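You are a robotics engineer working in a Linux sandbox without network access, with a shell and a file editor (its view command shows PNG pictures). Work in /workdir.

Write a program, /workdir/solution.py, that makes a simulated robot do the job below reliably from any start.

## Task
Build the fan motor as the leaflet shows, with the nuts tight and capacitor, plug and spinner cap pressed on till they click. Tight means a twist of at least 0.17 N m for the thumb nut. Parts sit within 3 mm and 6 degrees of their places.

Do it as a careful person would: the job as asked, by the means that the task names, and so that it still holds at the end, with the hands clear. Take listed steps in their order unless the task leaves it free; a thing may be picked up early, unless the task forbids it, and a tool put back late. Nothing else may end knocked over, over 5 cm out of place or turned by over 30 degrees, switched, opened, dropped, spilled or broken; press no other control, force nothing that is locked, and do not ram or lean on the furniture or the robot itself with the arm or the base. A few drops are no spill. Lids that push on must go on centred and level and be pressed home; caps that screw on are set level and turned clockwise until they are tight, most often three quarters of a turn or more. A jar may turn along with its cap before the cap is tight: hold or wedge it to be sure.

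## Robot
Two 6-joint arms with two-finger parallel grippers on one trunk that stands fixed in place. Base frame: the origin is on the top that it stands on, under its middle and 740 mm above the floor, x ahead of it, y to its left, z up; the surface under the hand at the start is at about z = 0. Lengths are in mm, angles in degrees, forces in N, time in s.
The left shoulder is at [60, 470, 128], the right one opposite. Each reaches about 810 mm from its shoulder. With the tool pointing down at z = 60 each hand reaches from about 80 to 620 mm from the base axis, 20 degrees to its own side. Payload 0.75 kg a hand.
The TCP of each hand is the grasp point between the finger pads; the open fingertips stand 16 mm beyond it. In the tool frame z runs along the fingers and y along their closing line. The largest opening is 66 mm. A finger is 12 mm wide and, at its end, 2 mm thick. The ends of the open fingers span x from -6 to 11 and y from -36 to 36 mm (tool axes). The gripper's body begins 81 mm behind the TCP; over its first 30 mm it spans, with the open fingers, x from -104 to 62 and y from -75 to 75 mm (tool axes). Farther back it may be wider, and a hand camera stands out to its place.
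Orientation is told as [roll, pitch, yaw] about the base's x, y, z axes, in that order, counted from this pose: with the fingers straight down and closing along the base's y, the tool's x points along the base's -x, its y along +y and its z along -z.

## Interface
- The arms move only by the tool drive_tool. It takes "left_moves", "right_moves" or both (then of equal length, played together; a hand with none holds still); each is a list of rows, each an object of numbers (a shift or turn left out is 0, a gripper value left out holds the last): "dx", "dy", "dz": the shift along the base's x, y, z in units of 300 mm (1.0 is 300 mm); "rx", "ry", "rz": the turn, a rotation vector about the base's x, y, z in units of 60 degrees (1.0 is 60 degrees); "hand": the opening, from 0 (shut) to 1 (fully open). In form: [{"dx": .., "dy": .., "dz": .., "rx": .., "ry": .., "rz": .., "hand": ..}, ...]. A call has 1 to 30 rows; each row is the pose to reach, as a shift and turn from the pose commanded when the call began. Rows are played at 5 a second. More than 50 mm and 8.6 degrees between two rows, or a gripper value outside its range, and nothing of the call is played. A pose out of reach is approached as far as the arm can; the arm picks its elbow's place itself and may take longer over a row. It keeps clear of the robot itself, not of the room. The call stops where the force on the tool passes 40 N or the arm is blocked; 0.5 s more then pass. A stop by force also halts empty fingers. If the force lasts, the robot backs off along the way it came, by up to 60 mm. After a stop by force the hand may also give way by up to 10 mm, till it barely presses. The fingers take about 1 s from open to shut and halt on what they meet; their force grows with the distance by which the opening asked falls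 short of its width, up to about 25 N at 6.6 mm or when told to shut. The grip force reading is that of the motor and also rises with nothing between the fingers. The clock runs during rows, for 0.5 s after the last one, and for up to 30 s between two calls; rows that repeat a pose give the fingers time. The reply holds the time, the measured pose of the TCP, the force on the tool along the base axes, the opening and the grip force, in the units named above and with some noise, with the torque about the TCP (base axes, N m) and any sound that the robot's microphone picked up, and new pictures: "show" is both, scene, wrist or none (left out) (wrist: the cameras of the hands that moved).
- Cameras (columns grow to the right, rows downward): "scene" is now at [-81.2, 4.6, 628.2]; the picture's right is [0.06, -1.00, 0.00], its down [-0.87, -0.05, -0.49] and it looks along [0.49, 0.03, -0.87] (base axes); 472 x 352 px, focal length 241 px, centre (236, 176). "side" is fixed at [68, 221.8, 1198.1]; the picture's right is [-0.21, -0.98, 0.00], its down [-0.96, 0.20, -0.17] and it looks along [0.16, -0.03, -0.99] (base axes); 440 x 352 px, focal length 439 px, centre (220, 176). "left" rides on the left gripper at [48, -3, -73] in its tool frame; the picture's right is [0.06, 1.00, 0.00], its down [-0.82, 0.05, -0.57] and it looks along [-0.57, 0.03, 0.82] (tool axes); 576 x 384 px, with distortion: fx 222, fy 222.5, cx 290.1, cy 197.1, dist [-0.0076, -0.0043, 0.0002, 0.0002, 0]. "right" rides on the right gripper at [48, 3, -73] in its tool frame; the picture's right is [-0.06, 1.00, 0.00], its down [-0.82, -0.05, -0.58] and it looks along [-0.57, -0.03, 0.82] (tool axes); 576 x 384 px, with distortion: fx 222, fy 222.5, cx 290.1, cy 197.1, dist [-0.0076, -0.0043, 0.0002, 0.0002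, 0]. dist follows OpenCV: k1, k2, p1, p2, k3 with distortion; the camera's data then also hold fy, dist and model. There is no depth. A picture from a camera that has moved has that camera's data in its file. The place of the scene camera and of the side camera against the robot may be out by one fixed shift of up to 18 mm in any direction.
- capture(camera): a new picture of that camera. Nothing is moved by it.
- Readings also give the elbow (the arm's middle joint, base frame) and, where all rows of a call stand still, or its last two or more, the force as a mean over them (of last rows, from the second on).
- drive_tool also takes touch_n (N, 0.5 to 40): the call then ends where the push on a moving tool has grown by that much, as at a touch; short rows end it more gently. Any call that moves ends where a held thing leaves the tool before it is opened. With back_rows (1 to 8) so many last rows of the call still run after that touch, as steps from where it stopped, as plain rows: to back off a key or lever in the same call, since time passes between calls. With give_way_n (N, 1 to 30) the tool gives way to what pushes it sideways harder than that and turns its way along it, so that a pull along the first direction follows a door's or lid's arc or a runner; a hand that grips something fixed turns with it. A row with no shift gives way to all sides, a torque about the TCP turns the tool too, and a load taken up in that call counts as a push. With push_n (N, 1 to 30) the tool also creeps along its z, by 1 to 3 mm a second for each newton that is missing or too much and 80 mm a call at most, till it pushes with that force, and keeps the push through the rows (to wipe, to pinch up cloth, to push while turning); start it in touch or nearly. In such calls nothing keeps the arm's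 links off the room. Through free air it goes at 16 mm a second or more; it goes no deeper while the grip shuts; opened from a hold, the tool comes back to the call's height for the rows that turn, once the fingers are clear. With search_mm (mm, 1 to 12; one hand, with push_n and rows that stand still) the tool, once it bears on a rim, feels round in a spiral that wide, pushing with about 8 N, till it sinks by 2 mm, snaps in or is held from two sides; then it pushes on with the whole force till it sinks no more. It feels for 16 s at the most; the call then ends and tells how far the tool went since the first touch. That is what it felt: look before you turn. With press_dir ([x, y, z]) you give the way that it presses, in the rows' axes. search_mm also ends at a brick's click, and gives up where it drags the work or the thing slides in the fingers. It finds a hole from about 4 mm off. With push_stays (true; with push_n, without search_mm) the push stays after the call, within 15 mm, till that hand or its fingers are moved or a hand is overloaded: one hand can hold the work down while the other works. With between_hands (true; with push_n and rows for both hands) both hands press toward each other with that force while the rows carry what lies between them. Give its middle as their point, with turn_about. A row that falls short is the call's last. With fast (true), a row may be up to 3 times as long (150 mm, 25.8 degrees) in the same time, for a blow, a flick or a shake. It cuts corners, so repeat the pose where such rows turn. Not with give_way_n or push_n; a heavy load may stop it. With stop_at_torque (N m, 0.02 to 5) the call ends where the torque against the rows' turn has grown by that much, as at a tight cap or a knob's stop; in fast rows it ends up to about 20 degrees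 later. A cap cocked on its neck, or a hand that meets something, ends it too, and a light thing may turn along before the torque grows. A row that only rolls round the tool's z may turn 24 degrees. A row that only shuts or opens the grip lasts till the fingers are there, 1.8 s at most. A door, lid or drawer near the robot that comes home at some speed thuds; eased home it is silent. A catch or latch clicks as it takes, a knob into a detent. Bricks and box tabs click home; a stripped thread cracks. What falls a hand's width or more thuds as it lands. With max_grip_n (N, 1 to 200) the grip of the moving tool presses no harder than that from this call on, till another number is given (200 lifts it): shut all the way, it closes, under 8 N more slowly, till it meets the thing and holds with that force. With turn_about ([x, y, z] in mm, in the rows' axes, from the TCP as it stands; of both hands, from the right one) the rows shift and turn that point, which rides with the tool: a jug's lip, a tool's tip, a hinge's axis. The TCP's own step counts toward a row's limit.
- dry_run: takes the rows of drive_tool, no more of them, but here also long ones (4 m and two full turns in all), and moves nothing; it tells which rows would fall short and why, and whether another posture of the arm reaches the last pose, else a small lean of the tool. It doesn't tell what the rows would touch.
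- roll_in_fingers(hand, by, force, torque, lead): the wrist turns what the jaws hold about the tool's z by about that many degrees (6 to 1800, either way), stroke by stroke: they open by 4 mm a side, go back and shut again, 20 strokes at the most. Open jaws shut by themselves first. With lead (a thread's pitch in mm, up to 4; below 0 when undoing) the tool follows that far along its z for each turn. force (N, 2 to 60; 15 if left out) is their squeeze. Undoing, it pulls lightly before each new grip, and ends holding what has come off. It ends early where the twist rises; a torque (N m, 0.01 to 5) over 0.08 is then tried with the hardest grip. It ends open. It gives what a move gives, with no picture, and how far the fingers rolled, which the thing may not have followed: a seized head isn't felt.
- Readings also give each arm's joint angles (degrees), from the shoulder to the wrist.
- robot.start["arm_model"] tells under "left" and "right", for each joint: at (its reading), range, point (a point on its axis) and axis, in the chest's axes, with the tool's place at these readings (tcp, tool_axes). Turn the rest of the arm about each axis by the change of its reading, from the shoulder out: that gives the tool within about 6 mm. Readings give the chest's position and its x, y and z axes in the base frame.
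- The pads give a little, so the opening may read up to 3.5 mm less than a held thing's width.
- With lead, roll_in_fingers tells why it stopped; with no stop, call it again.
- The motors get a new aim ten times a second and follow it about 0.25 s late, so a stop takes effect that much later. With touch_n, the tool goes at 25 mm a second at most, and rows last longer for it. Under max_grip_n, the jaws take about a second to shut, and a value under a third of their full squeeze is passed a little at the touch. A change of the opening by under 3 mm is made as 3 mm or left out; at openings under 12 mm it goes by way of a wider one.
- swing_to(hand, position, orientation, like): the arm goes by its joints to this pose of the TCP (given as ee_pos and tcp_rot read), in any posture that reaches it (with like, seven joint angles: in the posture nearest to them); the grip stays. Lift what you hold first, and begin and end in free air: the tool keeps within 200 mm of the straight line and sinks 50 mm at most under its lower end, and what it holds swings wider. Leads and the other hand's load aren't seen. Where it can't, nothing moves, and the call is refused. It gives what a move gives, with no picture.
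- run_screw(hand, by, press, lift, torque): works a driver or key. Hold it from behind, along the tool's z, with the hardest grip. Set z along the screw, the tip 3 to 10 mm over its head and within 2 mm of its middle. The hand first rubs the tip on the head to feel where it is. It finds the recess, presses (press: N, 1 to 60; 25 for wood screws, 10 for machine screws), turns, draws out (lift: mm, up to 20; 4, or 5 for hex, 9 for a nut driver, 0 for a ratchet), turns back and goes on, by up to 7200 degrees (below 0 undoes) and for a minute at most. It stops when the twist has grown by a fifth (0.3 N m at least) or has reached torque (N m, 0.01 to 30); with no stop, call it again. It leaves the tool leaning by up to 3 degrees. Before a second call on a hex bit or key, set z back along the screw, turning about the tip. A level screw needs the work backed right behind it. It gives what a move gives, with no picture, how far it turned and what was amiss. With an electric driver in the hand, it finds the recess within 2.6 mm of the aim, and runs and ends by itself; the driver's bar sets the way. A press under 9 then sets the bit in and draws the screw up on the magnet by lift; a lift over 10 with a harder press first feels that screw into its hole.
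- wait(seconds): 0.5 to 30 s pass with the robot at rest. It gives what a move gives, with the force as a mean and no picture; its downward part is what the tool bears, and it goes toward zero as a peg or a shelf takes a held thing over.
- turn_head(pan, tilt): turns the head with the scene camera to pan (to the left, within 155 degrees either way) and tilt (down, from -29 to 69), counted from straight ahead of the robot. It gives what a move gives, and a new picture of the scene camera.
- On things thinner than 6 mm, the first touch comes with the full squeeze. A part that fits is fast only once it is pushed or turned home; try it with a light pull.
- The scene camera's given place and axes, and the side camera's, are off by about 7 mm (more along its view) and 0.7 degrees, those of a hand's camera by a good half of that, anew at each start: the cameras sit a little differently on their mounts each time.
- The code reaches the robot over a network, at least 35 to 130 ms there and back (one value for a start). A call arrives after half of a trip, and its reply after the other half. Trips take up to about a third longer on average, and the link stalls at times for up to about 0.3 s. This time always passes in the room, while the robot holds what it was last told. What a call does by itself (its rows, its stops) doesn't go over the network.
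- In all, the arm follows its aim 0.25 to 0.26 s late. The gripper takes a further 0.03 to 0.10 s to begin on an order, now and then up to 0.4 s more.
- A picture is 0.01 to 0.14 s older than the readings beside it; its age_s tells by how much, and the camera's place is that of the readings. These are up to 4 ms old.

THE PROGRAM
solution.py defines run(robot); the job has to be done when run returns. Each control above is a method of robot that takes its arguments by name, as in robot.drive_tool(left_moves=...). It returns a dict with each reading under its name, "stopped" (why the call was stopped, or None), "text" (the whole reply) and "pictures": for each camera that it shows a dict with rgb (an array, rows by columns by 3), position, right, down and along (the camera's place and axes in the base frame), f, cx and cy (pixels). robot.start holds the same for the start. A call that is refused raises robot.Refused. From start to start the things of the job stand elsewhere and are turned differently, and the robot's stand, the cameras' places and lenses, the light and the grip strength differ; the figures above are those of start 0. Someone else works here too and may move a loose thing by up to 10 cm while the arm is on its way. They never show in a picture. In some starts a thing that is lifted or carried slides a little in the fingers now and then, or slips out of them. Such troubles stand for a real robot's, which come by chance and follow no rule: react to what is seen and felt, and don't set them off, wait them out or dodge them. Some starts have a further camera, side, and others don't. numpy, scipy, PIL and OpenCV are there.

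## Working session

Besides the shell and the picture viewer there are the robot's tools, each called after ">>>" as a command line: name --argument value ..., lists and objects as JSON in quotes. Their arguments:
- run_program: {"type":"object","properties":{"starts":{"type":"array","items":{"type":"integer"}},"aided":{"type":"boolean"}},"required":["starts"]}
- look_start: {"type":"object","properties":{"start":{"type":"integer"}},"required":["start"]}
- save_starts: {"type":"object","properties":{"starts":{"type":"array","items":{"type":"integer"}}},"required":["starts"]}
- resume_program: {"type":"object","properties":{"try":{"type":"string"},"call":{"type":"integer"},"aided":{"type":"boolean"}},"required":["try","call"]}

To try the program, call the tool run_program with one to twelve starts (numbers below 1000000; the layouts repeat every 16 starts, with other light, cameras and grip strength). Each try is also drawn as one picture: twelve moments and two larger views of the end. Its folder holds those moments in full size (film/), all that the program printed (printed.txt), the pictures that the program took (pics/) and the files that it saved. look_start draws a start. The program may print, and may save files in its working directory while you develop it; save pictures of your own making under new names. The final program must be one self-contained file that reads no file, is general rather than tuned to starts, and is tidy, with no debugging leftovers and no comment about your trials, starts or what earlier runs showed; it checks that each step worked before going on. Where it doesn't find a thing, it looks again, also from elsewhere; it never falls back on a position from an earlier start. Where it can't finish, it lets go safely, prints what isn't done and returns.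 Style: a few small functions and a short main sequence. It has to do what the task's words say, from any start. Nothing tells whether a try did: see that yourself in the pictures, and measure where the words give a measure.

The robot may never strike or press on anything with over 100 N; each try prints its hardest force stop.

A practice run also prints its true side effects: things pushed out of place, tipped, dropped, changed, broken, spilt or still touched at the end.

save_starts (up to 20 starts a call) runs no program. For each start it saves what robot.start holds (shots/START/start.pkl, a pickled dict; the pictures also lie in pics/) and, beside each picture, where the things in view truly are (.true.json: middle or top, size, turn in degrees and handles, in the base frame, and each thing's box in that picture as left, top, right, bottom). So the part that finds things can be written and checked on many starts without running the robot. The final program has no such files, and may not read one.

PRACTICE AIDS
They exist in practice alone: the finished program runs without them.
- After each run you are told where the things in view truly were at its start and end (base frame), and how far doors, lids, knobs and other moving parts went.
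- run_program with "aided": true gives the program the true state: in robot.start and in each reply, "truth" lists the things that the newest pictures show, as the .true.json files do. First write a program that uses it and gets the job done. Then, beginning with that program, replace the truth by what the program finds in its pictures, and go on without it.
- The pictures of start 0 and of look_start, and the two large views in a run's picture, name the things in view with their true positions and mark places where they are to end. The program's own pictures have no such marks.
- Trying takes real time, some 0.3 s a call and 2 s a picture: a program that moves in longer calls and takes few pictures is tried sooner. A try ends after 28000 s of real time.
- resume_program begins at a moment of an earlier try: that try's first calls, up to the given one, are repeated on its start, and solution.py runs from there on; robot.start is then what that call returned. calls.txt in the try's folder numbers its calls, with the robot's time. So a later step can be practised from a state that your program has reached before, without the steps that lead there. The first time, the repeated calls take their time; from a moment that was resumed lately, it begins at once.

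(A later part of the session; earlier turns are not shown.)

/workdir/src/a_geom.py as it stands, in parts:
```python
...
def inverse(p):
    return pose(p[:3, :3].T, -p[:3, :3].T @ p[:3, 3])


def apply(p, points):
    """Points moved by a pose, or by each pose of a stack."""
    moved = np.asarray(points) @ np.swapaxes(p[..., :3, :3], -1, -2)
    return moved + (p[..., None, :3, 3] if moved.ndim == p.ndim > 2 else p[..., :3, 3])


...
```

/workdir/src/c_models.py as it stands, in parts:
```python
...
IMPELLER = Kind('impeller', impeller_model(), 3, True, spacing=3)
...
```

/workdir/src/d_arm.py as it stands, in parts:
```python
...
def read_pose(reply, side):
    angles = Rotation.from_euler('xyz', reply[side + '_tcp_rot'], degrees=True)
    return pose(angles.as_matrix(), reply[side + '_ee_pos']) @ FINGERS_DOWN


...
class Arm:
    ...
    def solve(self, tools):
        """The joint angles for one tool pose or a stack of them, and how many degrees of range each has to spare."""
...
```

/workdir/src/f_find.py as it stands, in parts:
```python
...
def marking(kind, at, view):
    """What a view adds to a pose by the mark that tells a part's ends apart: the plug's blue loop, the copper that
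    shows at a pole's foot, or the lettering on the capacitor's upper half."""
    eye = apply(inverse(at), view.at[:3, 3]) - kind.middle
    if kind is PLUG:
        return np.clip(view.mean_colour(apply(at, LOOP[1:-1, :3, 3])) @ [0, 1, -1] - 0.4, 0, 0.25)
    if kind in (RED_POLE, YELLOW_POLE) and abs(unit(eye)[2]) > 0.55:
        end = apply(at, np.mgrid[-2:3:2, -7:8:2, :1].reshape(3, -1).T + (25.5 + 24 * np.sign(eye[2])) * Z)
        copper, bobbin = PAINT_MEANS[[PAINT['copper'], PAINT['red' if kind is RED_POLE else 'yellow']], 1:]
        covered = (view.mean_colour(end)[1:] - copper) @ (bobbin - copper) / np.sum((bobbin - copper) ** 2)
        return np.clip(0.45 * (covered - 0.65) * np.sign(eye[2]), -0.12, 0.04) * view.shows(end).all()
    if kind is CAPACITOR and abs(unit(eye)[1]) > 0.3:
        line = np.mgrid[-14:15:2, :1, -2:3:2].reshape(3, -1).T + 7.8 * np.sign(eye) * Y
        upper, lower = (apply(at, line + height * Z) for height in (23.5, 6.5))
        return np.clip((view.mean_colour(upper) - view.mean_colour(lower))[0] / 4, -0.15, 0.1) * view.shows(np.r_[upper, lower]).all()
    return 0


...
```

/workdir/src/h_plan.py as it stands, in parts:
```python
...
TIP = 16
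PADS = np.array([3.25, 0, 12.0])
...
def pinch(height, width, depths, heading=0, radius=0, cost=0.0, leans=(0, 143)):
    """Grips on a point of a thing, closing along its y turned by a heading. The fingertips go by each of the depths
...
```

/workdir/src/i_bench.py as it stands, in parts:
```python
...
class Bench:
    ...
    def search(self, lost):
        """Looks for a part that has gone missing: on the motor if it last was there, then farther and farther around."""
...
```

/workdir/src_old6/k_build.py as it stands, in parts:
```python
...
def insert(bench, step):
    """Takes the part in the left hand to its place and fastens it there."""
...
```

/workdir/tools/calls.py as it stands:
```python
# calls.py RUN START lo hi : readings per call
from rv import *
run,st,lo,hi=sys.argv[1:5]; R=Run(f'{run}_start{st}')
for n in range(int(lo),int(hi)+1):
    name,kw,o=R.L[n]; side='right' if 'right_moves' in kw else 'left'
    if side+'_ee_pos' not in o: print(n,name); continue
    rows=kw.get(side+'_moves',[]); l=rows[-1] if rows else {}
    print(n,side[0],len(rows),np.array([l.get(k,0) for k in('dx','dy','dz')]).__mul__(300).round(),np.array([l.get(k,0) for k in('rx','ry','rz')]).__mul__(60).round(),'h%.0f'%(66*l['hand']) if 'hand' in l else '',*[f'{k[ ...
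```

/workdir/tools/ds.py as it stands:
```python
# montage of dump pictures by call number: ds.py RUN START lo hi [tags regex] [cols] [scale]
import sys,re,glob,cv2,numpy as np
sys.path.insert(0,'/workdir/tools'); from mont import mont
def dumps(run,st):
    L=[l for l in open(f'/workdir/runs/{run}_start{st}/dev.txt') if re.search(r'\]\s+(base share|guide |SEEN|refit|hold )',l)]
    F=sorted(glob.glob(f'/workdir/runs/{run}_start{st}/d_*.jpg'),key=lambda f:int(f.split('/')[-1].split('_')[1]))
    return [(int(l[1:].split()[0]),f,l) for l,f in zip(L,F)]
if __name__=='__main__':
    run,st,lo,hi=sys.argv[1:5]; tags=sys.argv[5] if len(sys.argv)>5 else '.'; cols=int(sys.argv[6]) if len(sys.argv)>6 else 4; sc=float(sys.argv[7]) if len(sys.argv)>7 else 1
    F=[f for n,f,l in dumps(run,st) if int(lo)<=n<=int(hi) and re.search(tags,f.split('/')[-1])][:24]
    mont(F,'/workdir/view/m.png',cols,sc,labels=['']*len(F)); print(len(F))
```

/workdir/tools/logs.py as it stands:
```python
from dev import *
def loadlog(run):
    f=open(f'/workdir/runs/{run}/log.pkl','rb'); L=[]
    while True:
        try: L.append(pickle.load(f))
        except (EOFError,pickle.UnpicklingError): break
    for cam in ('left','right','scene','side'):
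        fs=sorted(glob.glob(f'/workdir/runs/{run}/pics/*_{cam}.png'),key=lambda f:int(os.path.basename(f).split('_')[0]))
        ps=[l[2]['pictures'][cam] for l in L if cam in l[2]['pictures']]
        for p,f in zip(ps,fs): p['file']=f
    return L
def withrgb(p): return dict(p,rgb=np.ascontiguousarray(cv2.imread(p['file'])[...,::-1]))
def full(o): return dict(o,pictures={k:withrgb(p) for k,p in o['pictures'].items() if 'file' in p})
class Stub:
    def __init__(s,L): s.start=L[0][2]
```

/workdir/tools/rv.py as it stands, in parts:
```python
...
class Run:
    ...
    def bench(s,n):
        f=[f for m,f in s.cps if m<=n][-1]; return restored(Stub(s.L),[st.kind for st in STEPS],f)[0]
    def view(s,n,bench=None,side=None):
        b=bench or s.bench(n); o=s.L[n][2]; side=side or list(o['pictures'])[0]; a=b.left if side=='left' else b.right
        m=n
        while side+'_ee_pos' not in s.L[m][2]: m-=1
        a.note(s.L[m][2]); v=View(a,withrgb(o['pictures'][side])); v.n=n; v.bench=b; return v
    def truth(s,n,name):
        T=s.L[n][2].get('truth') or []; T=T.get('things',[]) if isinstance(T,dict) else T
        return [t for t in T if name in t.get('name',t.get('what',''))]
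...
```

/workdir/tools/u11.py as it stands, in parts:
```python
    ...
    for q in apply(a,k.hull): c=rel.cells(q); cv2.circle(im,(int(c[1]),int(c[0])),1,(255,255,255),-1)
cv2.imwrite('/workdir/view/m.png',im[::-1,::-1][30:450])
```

```bash
cd /workdir; for s in 75 76 77 78 79 80 81 82 84 86 87 88; do python3 - $s <<'E'
import sys,re,numpy as np
s=sys.argv[1]; H=[];S=[];D=[]
for l in open(f'/workdir/runs/020_start{s}/dev.txt'):
    m=re.search(r'TRUE \[(.*?)\]',l)
    if m:
        v=np.array(m.group(1).split(),float)
        if np.abs(v).max()<12: (H if ' hold ' in l else S if 'SEEN' in l else []).append(v)
    m=re.search(r' down \[(.*?)\]',l)
    if m: D.append(float(m.group(1).split()[2]))
P=[float(m.group(1)) for l in open(f'/workdir/runs/020_start{s}/dev.txt') for m in [re.search(r'PECK (?:red|yellow|spacer|stator|end|drive).*height (\S+) IN',l)] if m]
print(s,'hold true-est',np.median(H,0).round(1),'seen',np.median(S,0).round(1),'down z',np.round(np.median(D),1),'in heights',np.round(np.median(P),1))
E
done; python3 tools/calls.py 020 79 396 402 j | cut -c1-230; python3 tools/calls.py 020 86 195 201 | cut -c1-200;  python3 tools/calls.py 020 86 1127 1133 | cut -c1-200
```

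```text
75 hold true-est [-3.8 -2.2  0.6] seen [-3.7 -2.4  0. ] down z 0.2 in heights 0.0
76 hold true-est [-0.7  4.9 -0.4] seen [-1.   4.5  0.1] down z 1.0 in heights 0.2
77 hold true-est [-1.3  1.3  0.2] seen [-1.3  0.7 -0.4] down z 0.5 in heights 0.7
78 hold true-est [-2.4  2.5  0.3] seen [-2.5  2.7  0.2] down z -0.4 in heights 0.6
79 hold true-est [ 5.  -2.3  0.2] seen [ 5.4 -2.8 -0.3] down z -1.2 in heights 0.6
80 hold true-est [-1.9  0.8  0. ] seen [-2.2  0.9 -0.4] down z 0.8 in heights 0.6
81 hold true-est [-6.4 -2.5  0.4] seen [-5.9 -3.2 -0.2] down z -0.5 in heights 0.2
82 hold true-est [0.6 1.6 0. ] seen [ 1.   1.6 -0.5] down z 1.0 in heights 0.4
84 hold true-est [ 3.4 -0.8 -0. ] seen [ 4.4 -1.6 -0.1] down z 0.2 in heights 0.4
86 hold true-est [-0.5  0.7 -0.2] seen [-0.3  0.4 -0.3] down z 0.7 in heights 0.2
87 hold true-est [ 2.  -0.1  0. ] seen [ 2.3 -0.3 -0.4] down z 0.5 in heights 0.0
88 hold true-est [-1.7 -1.1 -0.4] seen [-1.2 -1.3 -0.2] down z 0.4 in heights 0.6
396 r 1 [-2.  1. -0.] [-0. -0.  0.]  -> [480.1, -47.9, 170.9] [  6. -17.  65.] F [3. 2. 3.] T 0.04 gap 30.0   [41.2, 46.5, 0.0, 30.0, 11.8, 90.6, -23.1]
397 r 8 [  4.  10. -41.] [-1.  0.  0.]  touch=10 -> [483.5, -38.5, 135.0] [  6. -16.  65.] F [1. 1. 2.] T 0.01 gap 30.0   [41.8, 48.7, 0.0, 32.6, 11.3, 86.4, -23.7]
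398 r 2 [0 0 0] [0 0 0] h0 -> [483.6, -38.5, 132.2] [  6. -16.  65.] F [-4. -4. -0.] T -0.01 gap 7.3   [41.8, 49.0, 0.0, 32.6, 11.3, 86.3, -23.9]
399 r 7 [-1. -2. 40.] [ 0. -0.  1.]  -> [481.3, -39.8, 166.0] [  5. -16.  66.] F [-1. -0. -3.] T -0.01 gap 7.3   [41.9, 55.3, 0.0, 13.6, 11.5, 99.0, -22.4]
400 r 22 [-235.   55.   68.] [ 2. -1. 11.]  -> [470.9, -49.8, 133.5] [  8. -10.  66.] F [-1. -2. -4.] T 0.05 gap 7.4 the arm was blocked; the commanded pos  [41.9, 51.2, 0.0, 27.5, 11.2, 95.1, -23.0]
401 r 3 [-4. -3. 41.] [ 1. -1.  1.]  -> [468.0, -52.0, 155.9] [  8. -10.  66.] F [ 5.  5. -4.] T -0.03 gap 7.4   [41.9, 53.5, 0.0, 18.6, 11.4, 101.6, -22.1]
402 r 22 [-179.  -15.  133.] [ 3. -3.  7.]  -> [295.4, -59.8, 295.7] [  6. -14.  74.] F [5. 7. 1.] T 0.05 gap 7.3   [56.2, 17.8, 0.0, 54.0, 9.6, 96.9, -16.6]
195 l 22 [  23. -255.  -22.] [  0.  -0. -63.] h35 -> [271.0, 171.1, 234.1] [  1.   1. -86.] F [-3.  4. -3.] T 0.03 gap 35.3   
196 l 18 [-129. -150. -147.] [  1.   0. -39.] h35 -> [142.9, 18.4, 91.1] [   1.    1. -125.] F [ 1. -1.  2.] T -0.03 gap 35.3   
197 l 1 [ 1. -1.  3.] [-0. -0.  0.]  -> [142.6, 19.3, 90.3] [   1.    1. -125.] F [-1.  4. -1.] T -0.01 gap 35.3   
198 l 8 [  2.  -1. -40.] [ 1. -0.  0.]  touch=10 -> [144.4, 16.4, 53.1] [   1.    2. -125.] F [-0. -0.  2.] T -0.02 gap 35.3   
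199 l 2 [0 0 0] [0 0 0] h0 -> [144.4, 16.6, 52.6] [   1.    2. -124.] F [1. 0. 6.] T 0.0 gap 24.2   
200 l 2 [0 0 0] [0 0 0] h35 -> [144.6, 17.0, 51.4] [   1.    2. -124.] F [0. 2. 1.] T 0.03 gap 35.2   
201 l 6 [ 0. -4. 54.] [-2. -0.  0.]  -> [144.9, 18.4, 81.4] [   1.    2. -124.] F [ 1.  0. -2.] T -0.01 gap 35.2   
1127 l 14 [-26. 137. -38.] [-3.  6. 39.] h64 -> [341.9, 559.4, 63.4] [ 1. -0. 55.] F [-4. -1.  0.] T -0.02 gap 63.8   
1128 l 1 [-3. -1. -3.] [ 0.  0. -0.]  -> [341.7, 559.1, 62.5] [ 1.  0. 55.] F [-4.  0. -0.] T 0.01 gap 63.8   
1129 l 8 [  2.  -2. -35.] [ 0.  0. -0.]  touch=10 -> [347.4, 560.0, 35.9] [ 1. -1. 55.] F [-1. -0.  9.] T 0.01 gap 64.1 the force on the tool changed by as mu  
1130 l 1 [-3. -2. -7.] [-0.  1. -0.]  -> [347.5, 560.0, 36.0] [ 1. -1. 55.] F [-0. -1.  9.] T 0.03 gap 64.1   
1131 l 2 [-3. -3. -7.] [-0.  0. -0.]  touch=10 -> [347.6, 559.9, 35.9] [ 1. -1. 55.] F [-1. -1.  9.] T 0.04 gap 64.1 the force on the tool changed by as mu  
1132 l 2 [0 0 0] [0 0 0] h64 -> [347.7, 560.0, 36.1] [ 1. -1. 55.] F [-0.  0.  6.] T -0.01 gap 64.1   
1133 l 6 [ 1.  1. 39.] [ 0. -1.  0.]  -> [345.0, 559.4, 65.2] [ 2. -0. 55.] F [ 0.  1. -4.] T 0.02 gap 63.8   
```

```bash
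cd /workdir; python3 - <<'E'
import sys; sys.path.insert(0,'tools')
from rv import *
ims=[]
for st,ns in (('86',(196,201,278,283)),('86',(1127,1133,1139,1145)),('82',(1077,1083,156,163))):
    R=Run('020_start'+st)
    for n in ns:
        o=R.L[n][2]; side=list(o['pictures'])[0]; im=withrgb(o['pictures'][side])['rgb'][::-1,::-1,::-1]
        im=cv2.resize(cv2.convertScaleAbs(im[40:300,150:410],alpha=1.3),None,fx=1.5,fy=1.5,interpolation=cv2.INTER_CUBIC); cv2.putText(im,f'{st} {n}',(4,16),0,.6,(255,255,255),2); ims.append(im)
cv2.imwrite('view/m.png',np.vstack([np.hstack(ims[i:i+4]) for i in (0,4,8)]))
E
```

```text
(no output)
```

View /workdir/view/m.png

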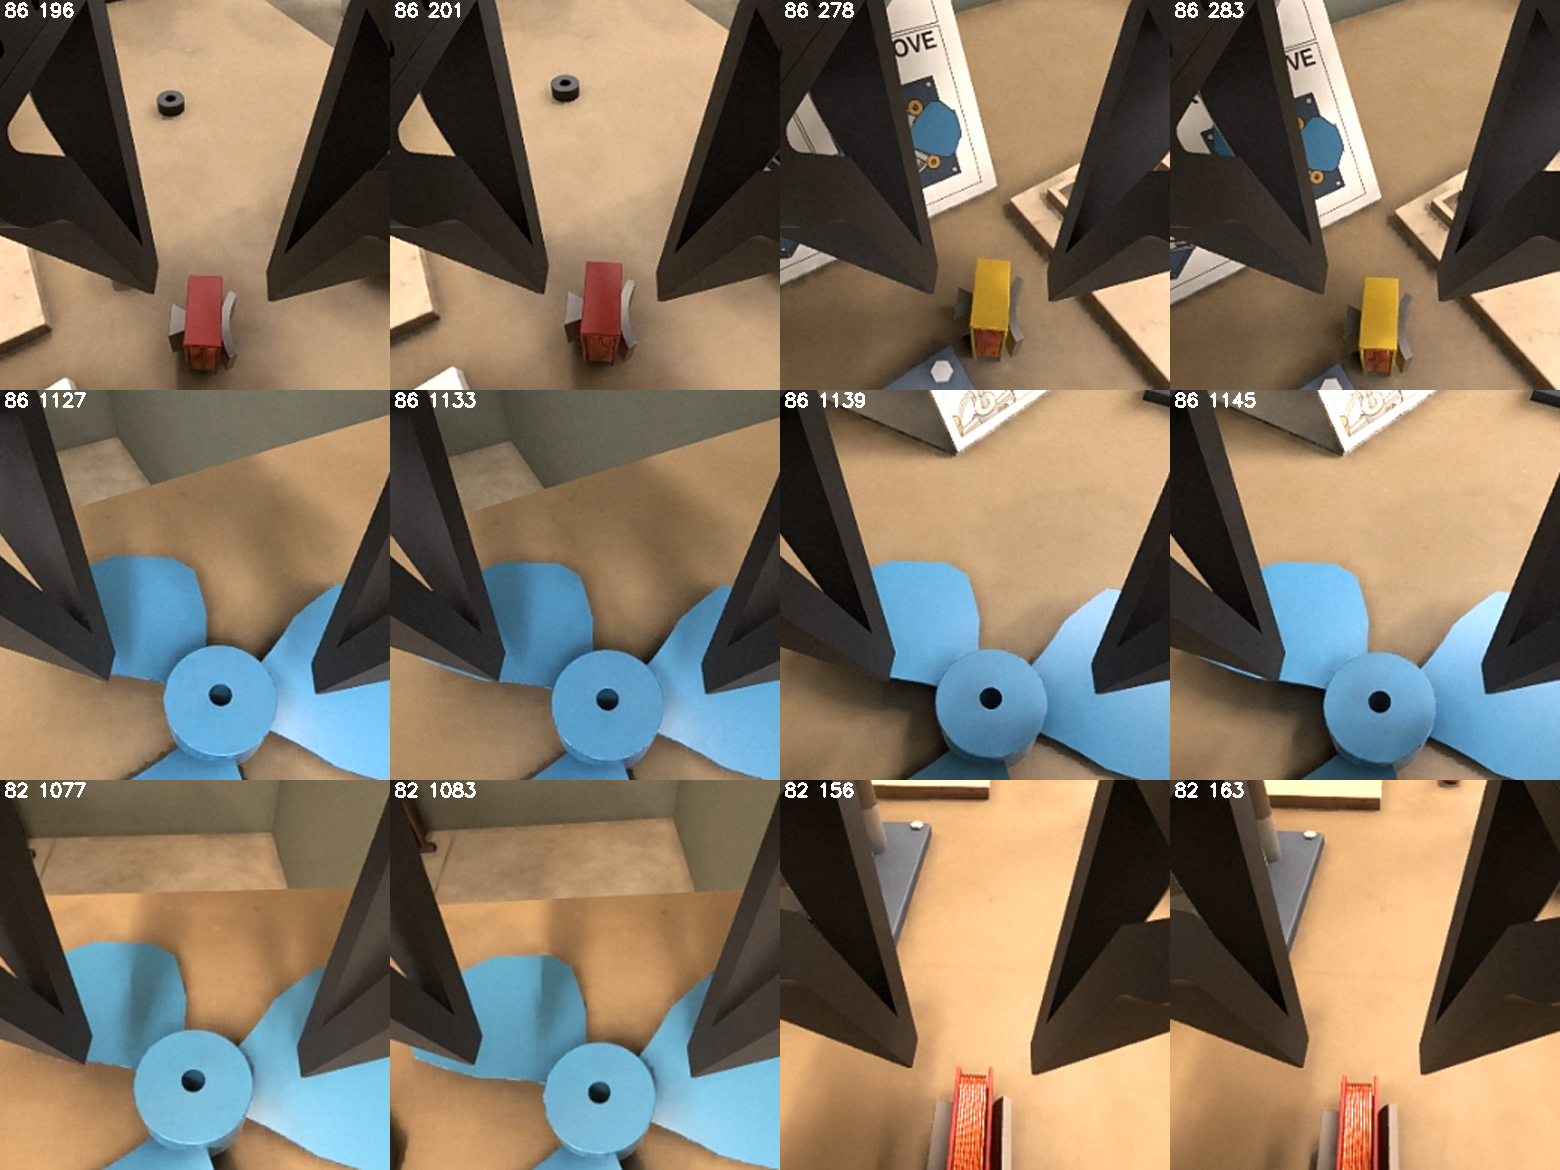

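```bash
cd /workdir; cat > tools/u13.py <<'E'
import sys,re,numpy as np
np.set_printoptions(precision=1,suppress=True,linewidth=200)
A=[]
for s in '75 76 77 78 79 80 81 82 84 86 87 88'.split():
    L=[l for l in open(f'/workdir/runs/020_start{s}/dev.txt') if re.search(r'plan |refit|gripped gap|  hold ',l)]; out=[]
    for i,l in enumerate(L):
        if ' hold ' in l and 'gripped' in L[i-1] and 'refit' in L[i-2]:
            plan=[x for x in L[:i] if ' plan ' in x][-1]
            if int(plan.split()[-1])>15: continue
            h=np.array(re.findall(r'\[([^\[\]]*)\]',l)[2].split(),float); r=np.array(re.findall(r'\[([^\[\]]*)\]',L[i-2])[-1].split(),float)
            t=re.search(r'TRUE \[(.*?)\]',l); t=np.array(t.group(1).split(),float) if t else np.full(3,99)
            g=[x for x in open(f'/workdir/runs/020_start{s}/dev.txt') if 'at grip' in x and int(x[1:].split()[0])<int(l[1:].split()[0])][-1]
            A.append((h[2],r[2],t[2] if abs(t).max()<14 else np.nan,float(re.findall(r'\[([^\[\]]*)\]',g)[1].split()[2]))); out.append('%s%+.0f'%(l.split()[3][:2],h[2]))
    print(s,*out)
A=np.array(A); print(len(A),np.nanpercentile(A,[2,10,50,90,98],axis=0).T); m=np.isfinite(A[:,2])&(abs(A[:,0])<5); print(np.corrcoef(A[m].T).round(2), np.polyfit(A[m,1],A[m,0],1))
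E
python3 tools/u13.py; sed -n '/^def impeller_model/,/^def cap_model/p' src/c_models.py
```

```text
75 be+0 be-1 st+0 re+1 re+2 re+1 ye+0 ye+1 ro+0 sp+1 be-0 be+0 en+0 th+0 th+1 th+1 th+0 th+1 th-0 pl+1 pl+1 ca-0 ca+1 dr+0 im+6 sp+0
76 pl+0 be+0 be-1 be-0 st+1 re+0 re-1 re-1 re-1 ye+0 ye-0 ye-0 ro-0 ro+0 sp+0 be-1 en+0 th+0 th-0 th-1 th-0 th+0 th-0 pl+0 pl+1 ca-0 dr+1 dr+0 im-0 sp+0 sp-0
77 be-1 st-0 re-0 re+1 re-0 ye-0 ye+0 ye-0 ro-0 ro+0 sp+1 sp+0 be+0 be-1 en-0 th+0 th-0 th+1 th-0 th+1 th+0 pl-0 ca+1 ca-0 dr+1 im-0 sp+0
78 be-0 st+0 re+1 re+1 re+1 re+1 ye-1 ye-0 ye-1 ye-0 ro-0 ro-0 sp+1 be+1 be-0 en+0 th+0 th+0 th+0 th-0 th+1 th+0 pl+1 ca-1 ca+0 dr-0 dr-0 im-0 sp-0 sp+0
79 be-0 st+0 re-0 re+0 re+1 re+1 ye-0 ye+0 ye-0 ye+0 ro-0 ro+0 sp+0 be-0 en+0 th-0 th+0 th+0 th+0 pl+0 pl+1 ca+1 dr+2 im-0 sp+0
80 be-1 st+1 re+1 re-0 ye+1 ye+0 ye+0 ro-0 ro-0 sp+1 be-1 be+0 en+0 th+0 th+1 th+0 th+0 pl+1 ca+7 dr+0 dr+1 im-1 sp-0 sp+0
81 be-0 st+0 st+0 re+1 re+1 re+3 ye+1 ye+1 ye+1 ro-0 ro+0 sp+0 sp+1 en-0 th+0 th+0 th+1 th+1 th+0 th+1 th+1 pl+1 ca-0 ca+1 dr-0 im-0 sp+1 sp+0
82 be-0 st-0 re+1 re+1 re+0 ye-0 ye+0 ye-0 ye-0 ro-0 ro-0 sp-0 be-0 en-0 th+1 th+0 th+0 th-0 th+0 th-0 th+0 pl-1 pl+0 ca+1 dr+1 im-0 sp-0 sp+0
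84 st+0 re-0 re-1 re-0 ye-0 ye-0 ye-1 ro-0 ro+0 sp+0 be-1 be-0 be-1 en-0 th+1 th+1 th-0 th-0 th-0 pl+1 ca+1 ca-1 ca+1 dr-0 im-0 sp-0
86 th-0 be-0 be+0 st+0 re+1 re-1 re+0 re-1 ye-3 ye-0 ro-0 ro-0 sp+1 sp+1 be-1 en+0 th-1 th+1 th+0 th-1 th+0 th+0 th-1 pl-0 pl+1 ca-1 dr-1 im-0 sp-0
87 be-1 st+0 re+0 re+0 re-0 ye-0 ye-0 ye+0 ye+0 ro-1 ro-0 sp+0 be+1 be-1 en+0 th-1 th+0 th-0 th+0 th-0 th+0 th-1 pl-0 pl+0 ca-2 ca+1 dr-0 im-0 sp-0 sp-1
88 be-1 st-0 re+1 re+2 ye+0 ye+1 ro-0 ro-0 sp-0 be-1 en-0 th+0 th-0 th-1 th+0 th-1 th-0 pl-1 pl+0 ca-0 dr-0 im-1 sp-0 sp+0
328 [[-1.2 -0.6  0.   0.8  1.4]
 [-0.9 -0.4  0.1  0.9  1.3]
 [-1.8 -0.9  0.1  1.2  1.9]
 [-1.2 -0.8  0.3  1.1  2.4]]
[[ 1.  -0.   0.5 -0. ]
 [-0.   1.  -0.2  0.1]
 [ 0.5 -0.2  1.   0. ]
 [-0.   0.1  0.   1. ]] [-0.   0.1]
def impeller_model():
    half = np.array([(19.3, 10.4, 7.6), (42.5, 30.9, 8.7), (67.5, 44, 8.1), (81.5, 40.2, 6.7), (100.2, 15.2, 2.4)])
    edge = np.r_[half * [1, -1, -1], half[::-1]] + 13 * Z
    spine = edge * [0.99, 0, 0] + 13 * Z
    blade = loft([spine - Z, edge - Z, edge + Z, spine + Z], 'blue')
    return tube(4.2, 21, 0, 26, 'blue', 32) + placed(blade, *[turn(Z, a) for a in (0, 120, 240)])


def cap_model():
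```

```bash
cd /workdir; python3 - <<'E'
import sys; sys.path.insert(0,'tools')
from rv import *
R=Run('020_start79')
for n in (399,400):
    name,kw,o=R.L[n]; print(o['text'][:260].replace('\n',' | '))
    print(np.array([[300*r['dx'],300*r['dy'],300*r['dz'],60*r['rx'],60*r['ry'],60*r['rz']] for r in kw['right_moves']])[:9].round(1))
b=R.bench(399); A=b.right
for n in (398,399,400): print(A.solve(read_pose(R.L[n][2],'right')), A.offsets)
print([ (t['centre'],t['tilt']) for n in (399,402) for t in R.truth(n,'rotor')])
# impeller clearance
rel=IMPELLER
T=IMPELLER.triangles; T=T[np.linalg.norm(T[...,:2],axis=2).max(1)>22]
w=np.random.dirichlet([1,1,1],400); P=np.einsum('ki,tij->tkj',w,T).reshape(-1,3); P=P[np.linalg.norm(P[:,:2],axis=1)>21]
for h in range(-110,-79,5):
    hold=pinch(22,42,(4.5,),h,leans=(0,0))[0][0]; Q=apply(inverse(hold),P); out=[]
    for dx in (-3,-1.5,0,1.5,3):
        m=(np.abs(Q[:,0]-PADS[0]-dx)<6)&(np.abs(Q[:,1])<35); out.append(Q[m,2].min()-TIP)
    print(h,np.array(out))
E
```

```text
time_s: 1153.9 | left_ee_pos: [254.6, 414.0, 258.8] | left_tcp_rot: [-2.0, -1.1, -21.5] | left_ft_force: [-0.3, 0.2, 0.0] | left_wrist_torque: [-0.03, -0.04, -0.02] | left_finger_gap: 28.6 | left_finger_force: 0.0 | left_joint angles: [14.0, -29.9, 0.0, 112.1, 2.1, 97.0, -7
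[[ 1.9  0.2  9.7  0.7 -0.6 -0.2]
 [ 2.   0.3 16.7  0.6 -0.5 -0. ]
 [ 1.5 -0.2 23.5  0.4 -0.4  0.1]
 [ 0.9  0.  27.2  0.8 -0.6  0.2]
 [ 0.4 -0.3 33.8  0.6 -0.5  0.5]
 [-1.3 -2.1 39.6  0.4 -0.4  0.8]
 [-1.3 -2.1 39.6  0.4 -0.4  0.8]]
time_s: 1158.4 | left_ee_pos: [254.6, 413.9, 258.8] | left_tcp_rot: [-2.0, -1.1, -21.5] | left_ft_force: [0.6, 0.0, 0.2] | left_wrist_torque: [-0.01, -0.01, -0.03] | left_finger_gap: 28.6 | left_finger_force: 0.1 | left_joint angles: [14.0, -29.9, 0.0, 112.1, 2.1, 97.0, -7.
[[ -1.7  -1.6  24.8   1.5  -2.1   0.3]
 [ -9.9  -9.4  41.6   1.7  -2.2   0.1]
 [-17.7 -16.8  54.9   1.7  -2.2   0.1]
 [-18.2 -17.3  51.2   1.2  -1.6   0.1]
 [-26.8 -25.6  67.6   1.3  -1.8   0.2]
 [-26.8 -25.6  67.6   1.3  -1.8   0.2]
 [-25.4 -23.3  64.9   1.4  -1.9  -0.2]
 [-38.8 -14.7  68.8   1.6  -2.    0.5]
 [-51.7  -6.3  69.4   1.6  -1.9   1.2]]
(array([ 41.81,  48.97,  32.67,  11.36,  86.29, -23.89]), np.float64(16.668649390939393)) [ 1.81  0.13 -0.7  -4.54 -0.13 -2.73]
(array([ 41.86,  54.85,  14.54,  11.46,  98.51, -22.47]), np.float64(-1.4577449435187528)) [ 1.81  0.13 -0.7  -4.54 -0.13 -2.73]
(array([ 41.84,  51.21,  27.51,  11.29,  95.01, -22.95]), np.float64(11.506298519249164)) [ 1.81  0.13 -0.7  -4.54 -0.13 -2.73]
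[([478.0, -41.0, 104.0], 0), ([298.0, -63.0, 236.0], 1)]
-110 [ 6.78 -4.47 -4.47 -4.47 -4.47]
-105 [ 5.35  4.42  3.42 -4.49 -4.49]
-100 [ 4.03  3.42  2.96  2.   -4.25]
-95 [ 3.28  2.91  2.    0.56 -0.86]
-90 [ 2.33  1.66 -0.23 -1.4  -2.4 ]
-85 [ 0.96 -0.46 -1.54 -3.05 -4.05]
-80 [-0.46 -1.87 -3.29 -4.05 -4.21]
```

```bash
cd /workdir; sed -n '/STEP 15/,/STEP 16/p' runs/020_start84/dev.txt | grep -E "plan |hold|PECK|wedged|pressed|sunk|MISHAP|refit|down|put " | sed -E 's/ [0-9]+s\] +/] /; s/TRUE.*//; s/capacitor/cap/' | cut -c1-120 | head -75
```

```text
[791] plan cap [ 253.39 -190.77   18.74] move right cost 5.9 lean 52 width 38 tool tilt 38
[795] refit cap q 1.00 [0.58 0.57] [-0.65  0.53 -0.19 -0.03 -1.19 -0.74]
[799] hold cap gap 36.7 len 733 [0.53] [ 0.07 -0.41 -0.17  0.94 -2.72 -0.26] 
[799] put cap cost 1.7761784773403966 at [134.   -60.    -0.15] axis [-0. -0.  1.]
[802] hold cap gap 36.7 len 735 [0.33] [ 1.29  0.61 -1.6  -0.06  6.48  0.54] 
[805] down [ 0.51  0.98  0.2   0.12  0.07 -0.16] push 1.4
[807] refit cap q 0.69 [0.28 0.29] [ 0.94 -0.23  0.52 -0.12 -0.    1.41]
[807] plan cap [135.47 -59.24  15.37] direct left cost 0.4 lean 8 width 38 tool tilt 8
[811] refit cap q 0.71 [0.62 0.59] [-0.77  0.66  0.54  0.02  0.37  0.62]
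[815] hold cap gap 36.7 len 634 [0.44] [ 0.09  0.11  0.68 -0.09  0.26  0.18] 
[817] hold cap gap 36.7 len 631 [0.3] [-0.18  0.25  0.55 -0.86  0.81 -0.45] 
[822] wedged 8.5 [-1.35 -6.67  7.96 -0.49 -0.51 -0.06] push 1.4
[822] PECK cap (0, 0) height 8.0 blocked -0.5
[823] hold cap gap 36.7 len 634 [0.4] [ -9.22   0.25  -9.29  -1.51 -27.48  -0.37] 
[829] wedged 8.5 [-0.5  -0.83 11.67 -1.2  -1.41 -0.07] push 6.2
[831] sunk [-0.25 -2.48 14.49 -1.2  -1.06  0.04] push -0.1
[833] pressed 14 short by 23.7 push 4.3 None
[835] pressed 19 short by 23.7 push 4.2 None
[835] PECK cap (-1.1, 0) height 11.6 blocked 3.1
[836] hold cap gap 37.1 len 364 [0.35] [-1.08 -0.26  1.85  1.75  1.37  0.59] 
[845] wedged 8.5 [-0.28 -1.37  8.45 -0.75 -1.15 -0.27] push 11.9
[847] sunk [ 0.31 -5.24  6.96 -0.66 -1.06 -0.52] push 5.9
[849] pressed 14 short by 19.0 push 0.5 None
[851] pressed 19 short by 18.1 push 1.3 None
[851] PECK cap (1.1, 0) height 6.0 blocked -2.5
[852] hold cap gap 36.7 len 644 [0.33] [ 0.92  0.09 -3.04  0.45 -1.82  0.28] 
[857] wedged 8.5 [-1.89 -0.7  12.12 -0.84 -0.05 -0.55] push 16.0
[859] sunk [-1.81 -0.6  12.36 -0.55 -0.23 -0.66] push 5.0
[861] pressed 14 short by 23.1 push 5.4 None
[863] pressed 19 short by 22.9 push 4.2 None
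[863] PECK cap (-0.5, 0.8) height 10.9 blocked 2.4
[864] hold cap gap 37.1 len 719 [0.23] [ -0.96  -0.26 -10.19   0.65 -10.18  -0.08] 
[870] PECK cap (-0.5, -0.8) height 21.1 blocked 12.6
[871] hold cap gap 37.1 len 726 [0.18] [ 1.47 -0.06 -0.65  0.    4.18  0.47] 
[875] PECK cap (-2, 0) height 19.5 blocked 11.0
[876] hold cap gap 37.1 len 776 [0.26] [ 1.59  0.02 -5.99  0.07  3.08  0.51] 
[882] wedged 8.5 [ 1.69 -0.95 14.07 -1.83 -2.02  0.33] push 22.9
[884] sunk [ 2.16 -0.85 14.29 -1.63 -1.86  0.46] push -0.3
[886] pressed 14 short by 26.0 push 2.4 None
[888] pressed 19 short by 25.9 push 4.2 None
[888] PECK cap (0, 0) height 13.9 blocked 5.4
[889] hold cap gap 37.1 len 597 [0.24] [-1.14  0.02 -3.44  0.74  0.34  0.84] 
[891] PECK cap (2, 0) height 19.4 blocked 10.9
[892] hold cap gap 37.1 len 793 [0.29] [ 0.07 -0.04  0.63  0.12  0.01  0.22] 
[896] PECK cap (0.5, 1.2) height 19.4 blocked 10.9
[897] hold cap gap 36.7 len 463 [0.21] [ 0.39 -0.01  0.24 -0.01  1.02  0.01] 
[901] PECK cap (0.5, -1.2) height 22.0 blocked 13.5
[902] hold cap gap 36.7 len 466 [0.27] [ 0.66 -0.1   0.11 -0.67  0.2  -0.42] 
[903] MISHAP the cap would not go in None
[903] put cap cost inf at [134.71 -58.62   0.91] axis [0.01 0.   1.  ]
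[905] hold cap gap 36.7 len 735 [0.24] [-2.98 -0.13 -6.44 -0.17  4.88  0.86] 
[910] down [-0.84 -2.37 23.11 -2.04  0.29 -0.04] push 4.8
[912] refit cap q 0.01 [0.1  0.52] [12.3   3.36 -0.91 -0.05 -0.02  5.  ]
[912] MISHAP the cap lies the other way round None
[912] plan cap [154.97 -57.38  14.98] move left cost 12.1 lean 142 width 38 tool tilt 38
[915] refit cap q 0.34 [0.54 0.57] [ 8.66  1.13 -0.4  -0.04 -0.17 -5.63]
[915] MISHAP the cap lies the other way round None
[915] plan cap [168.8  -55.95  15.1 ] direct left cost 0.3 lean 8 width 38 tool tilt 8
[916] refit cap q 0.61 [0.66 0.7 ] [-3.86 -0.43 -0.02  0.05  0.21 -0.69]
[922] hold cap gap 36.7 len 634 [0.22] [-0.07 -0.29 -0.69  1.24 -0.27  0.41] 
[923] MISHAP the cap slipped out of the fingers [211.97 -22.5  103.2 ]
[925] plan cap [185.35 -54.01  15.9 ] move right cost 6.7 lean 52 width 38 tool tilt 44
[929] refit cap q 0.72 [0.52 0.5 ] [ 0.49 -0.48 -0.63  1.43  1.44 -0.45]
[934] hold cap gap 36.7 len 712 [0.45] [-0.14 -0.37  0.62  2.64  0.55  0.44] 
[934] put cap cost 1.4923388917962823 at [134.   -60.    -0.15] axis [-0. -0.  1.]
[936] hold cap gap 36.7 len 678 [0.36] [ 0.18  0.21  0.37 -0.08  5.37 -0.02] 
[939] down [-1.01 -0.33  0.3  -0.39  0.64  0.01] push -0.5
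[941] refit cap q 0.67 [0.27 0.28] [ 0.79  0.46  0.53 -0.1   0.21 -0.31]
[941] plan cap [134.   -59.74  15.38] direct left cost 0.4 lean 8 width 38 tool tilt 8
[945] refit cap q 0.73 [0.61 0.59] [-1.06  0.17  0.62  0.05  0.3   0.74]
[951] hold cap gap 36.7 len 632 [0.45] [-0.33  0.24  1.27 -0.34 -0.08  0.11] 
[953] hold cap gap 36.7 len 631 [0.31] [-0.12  0.11  0.32 -0.61  0.59 -0.39] 
[958] wedged 8.5 [ 0.08 -0.21  5.43  0.17 -0.4  -0.03] push 1.6
[960] sunk [-0.06 -0.09  4.79 -0.13 -0.19  0.  ] push -3.2
[962] pressed 14 short by 10.6 push 4.5 snap
```

```bash
cd /workdir; python3 tools/ds.py 020 84 798 930 "hold|refit" 6 0.65
```

```text
22
```

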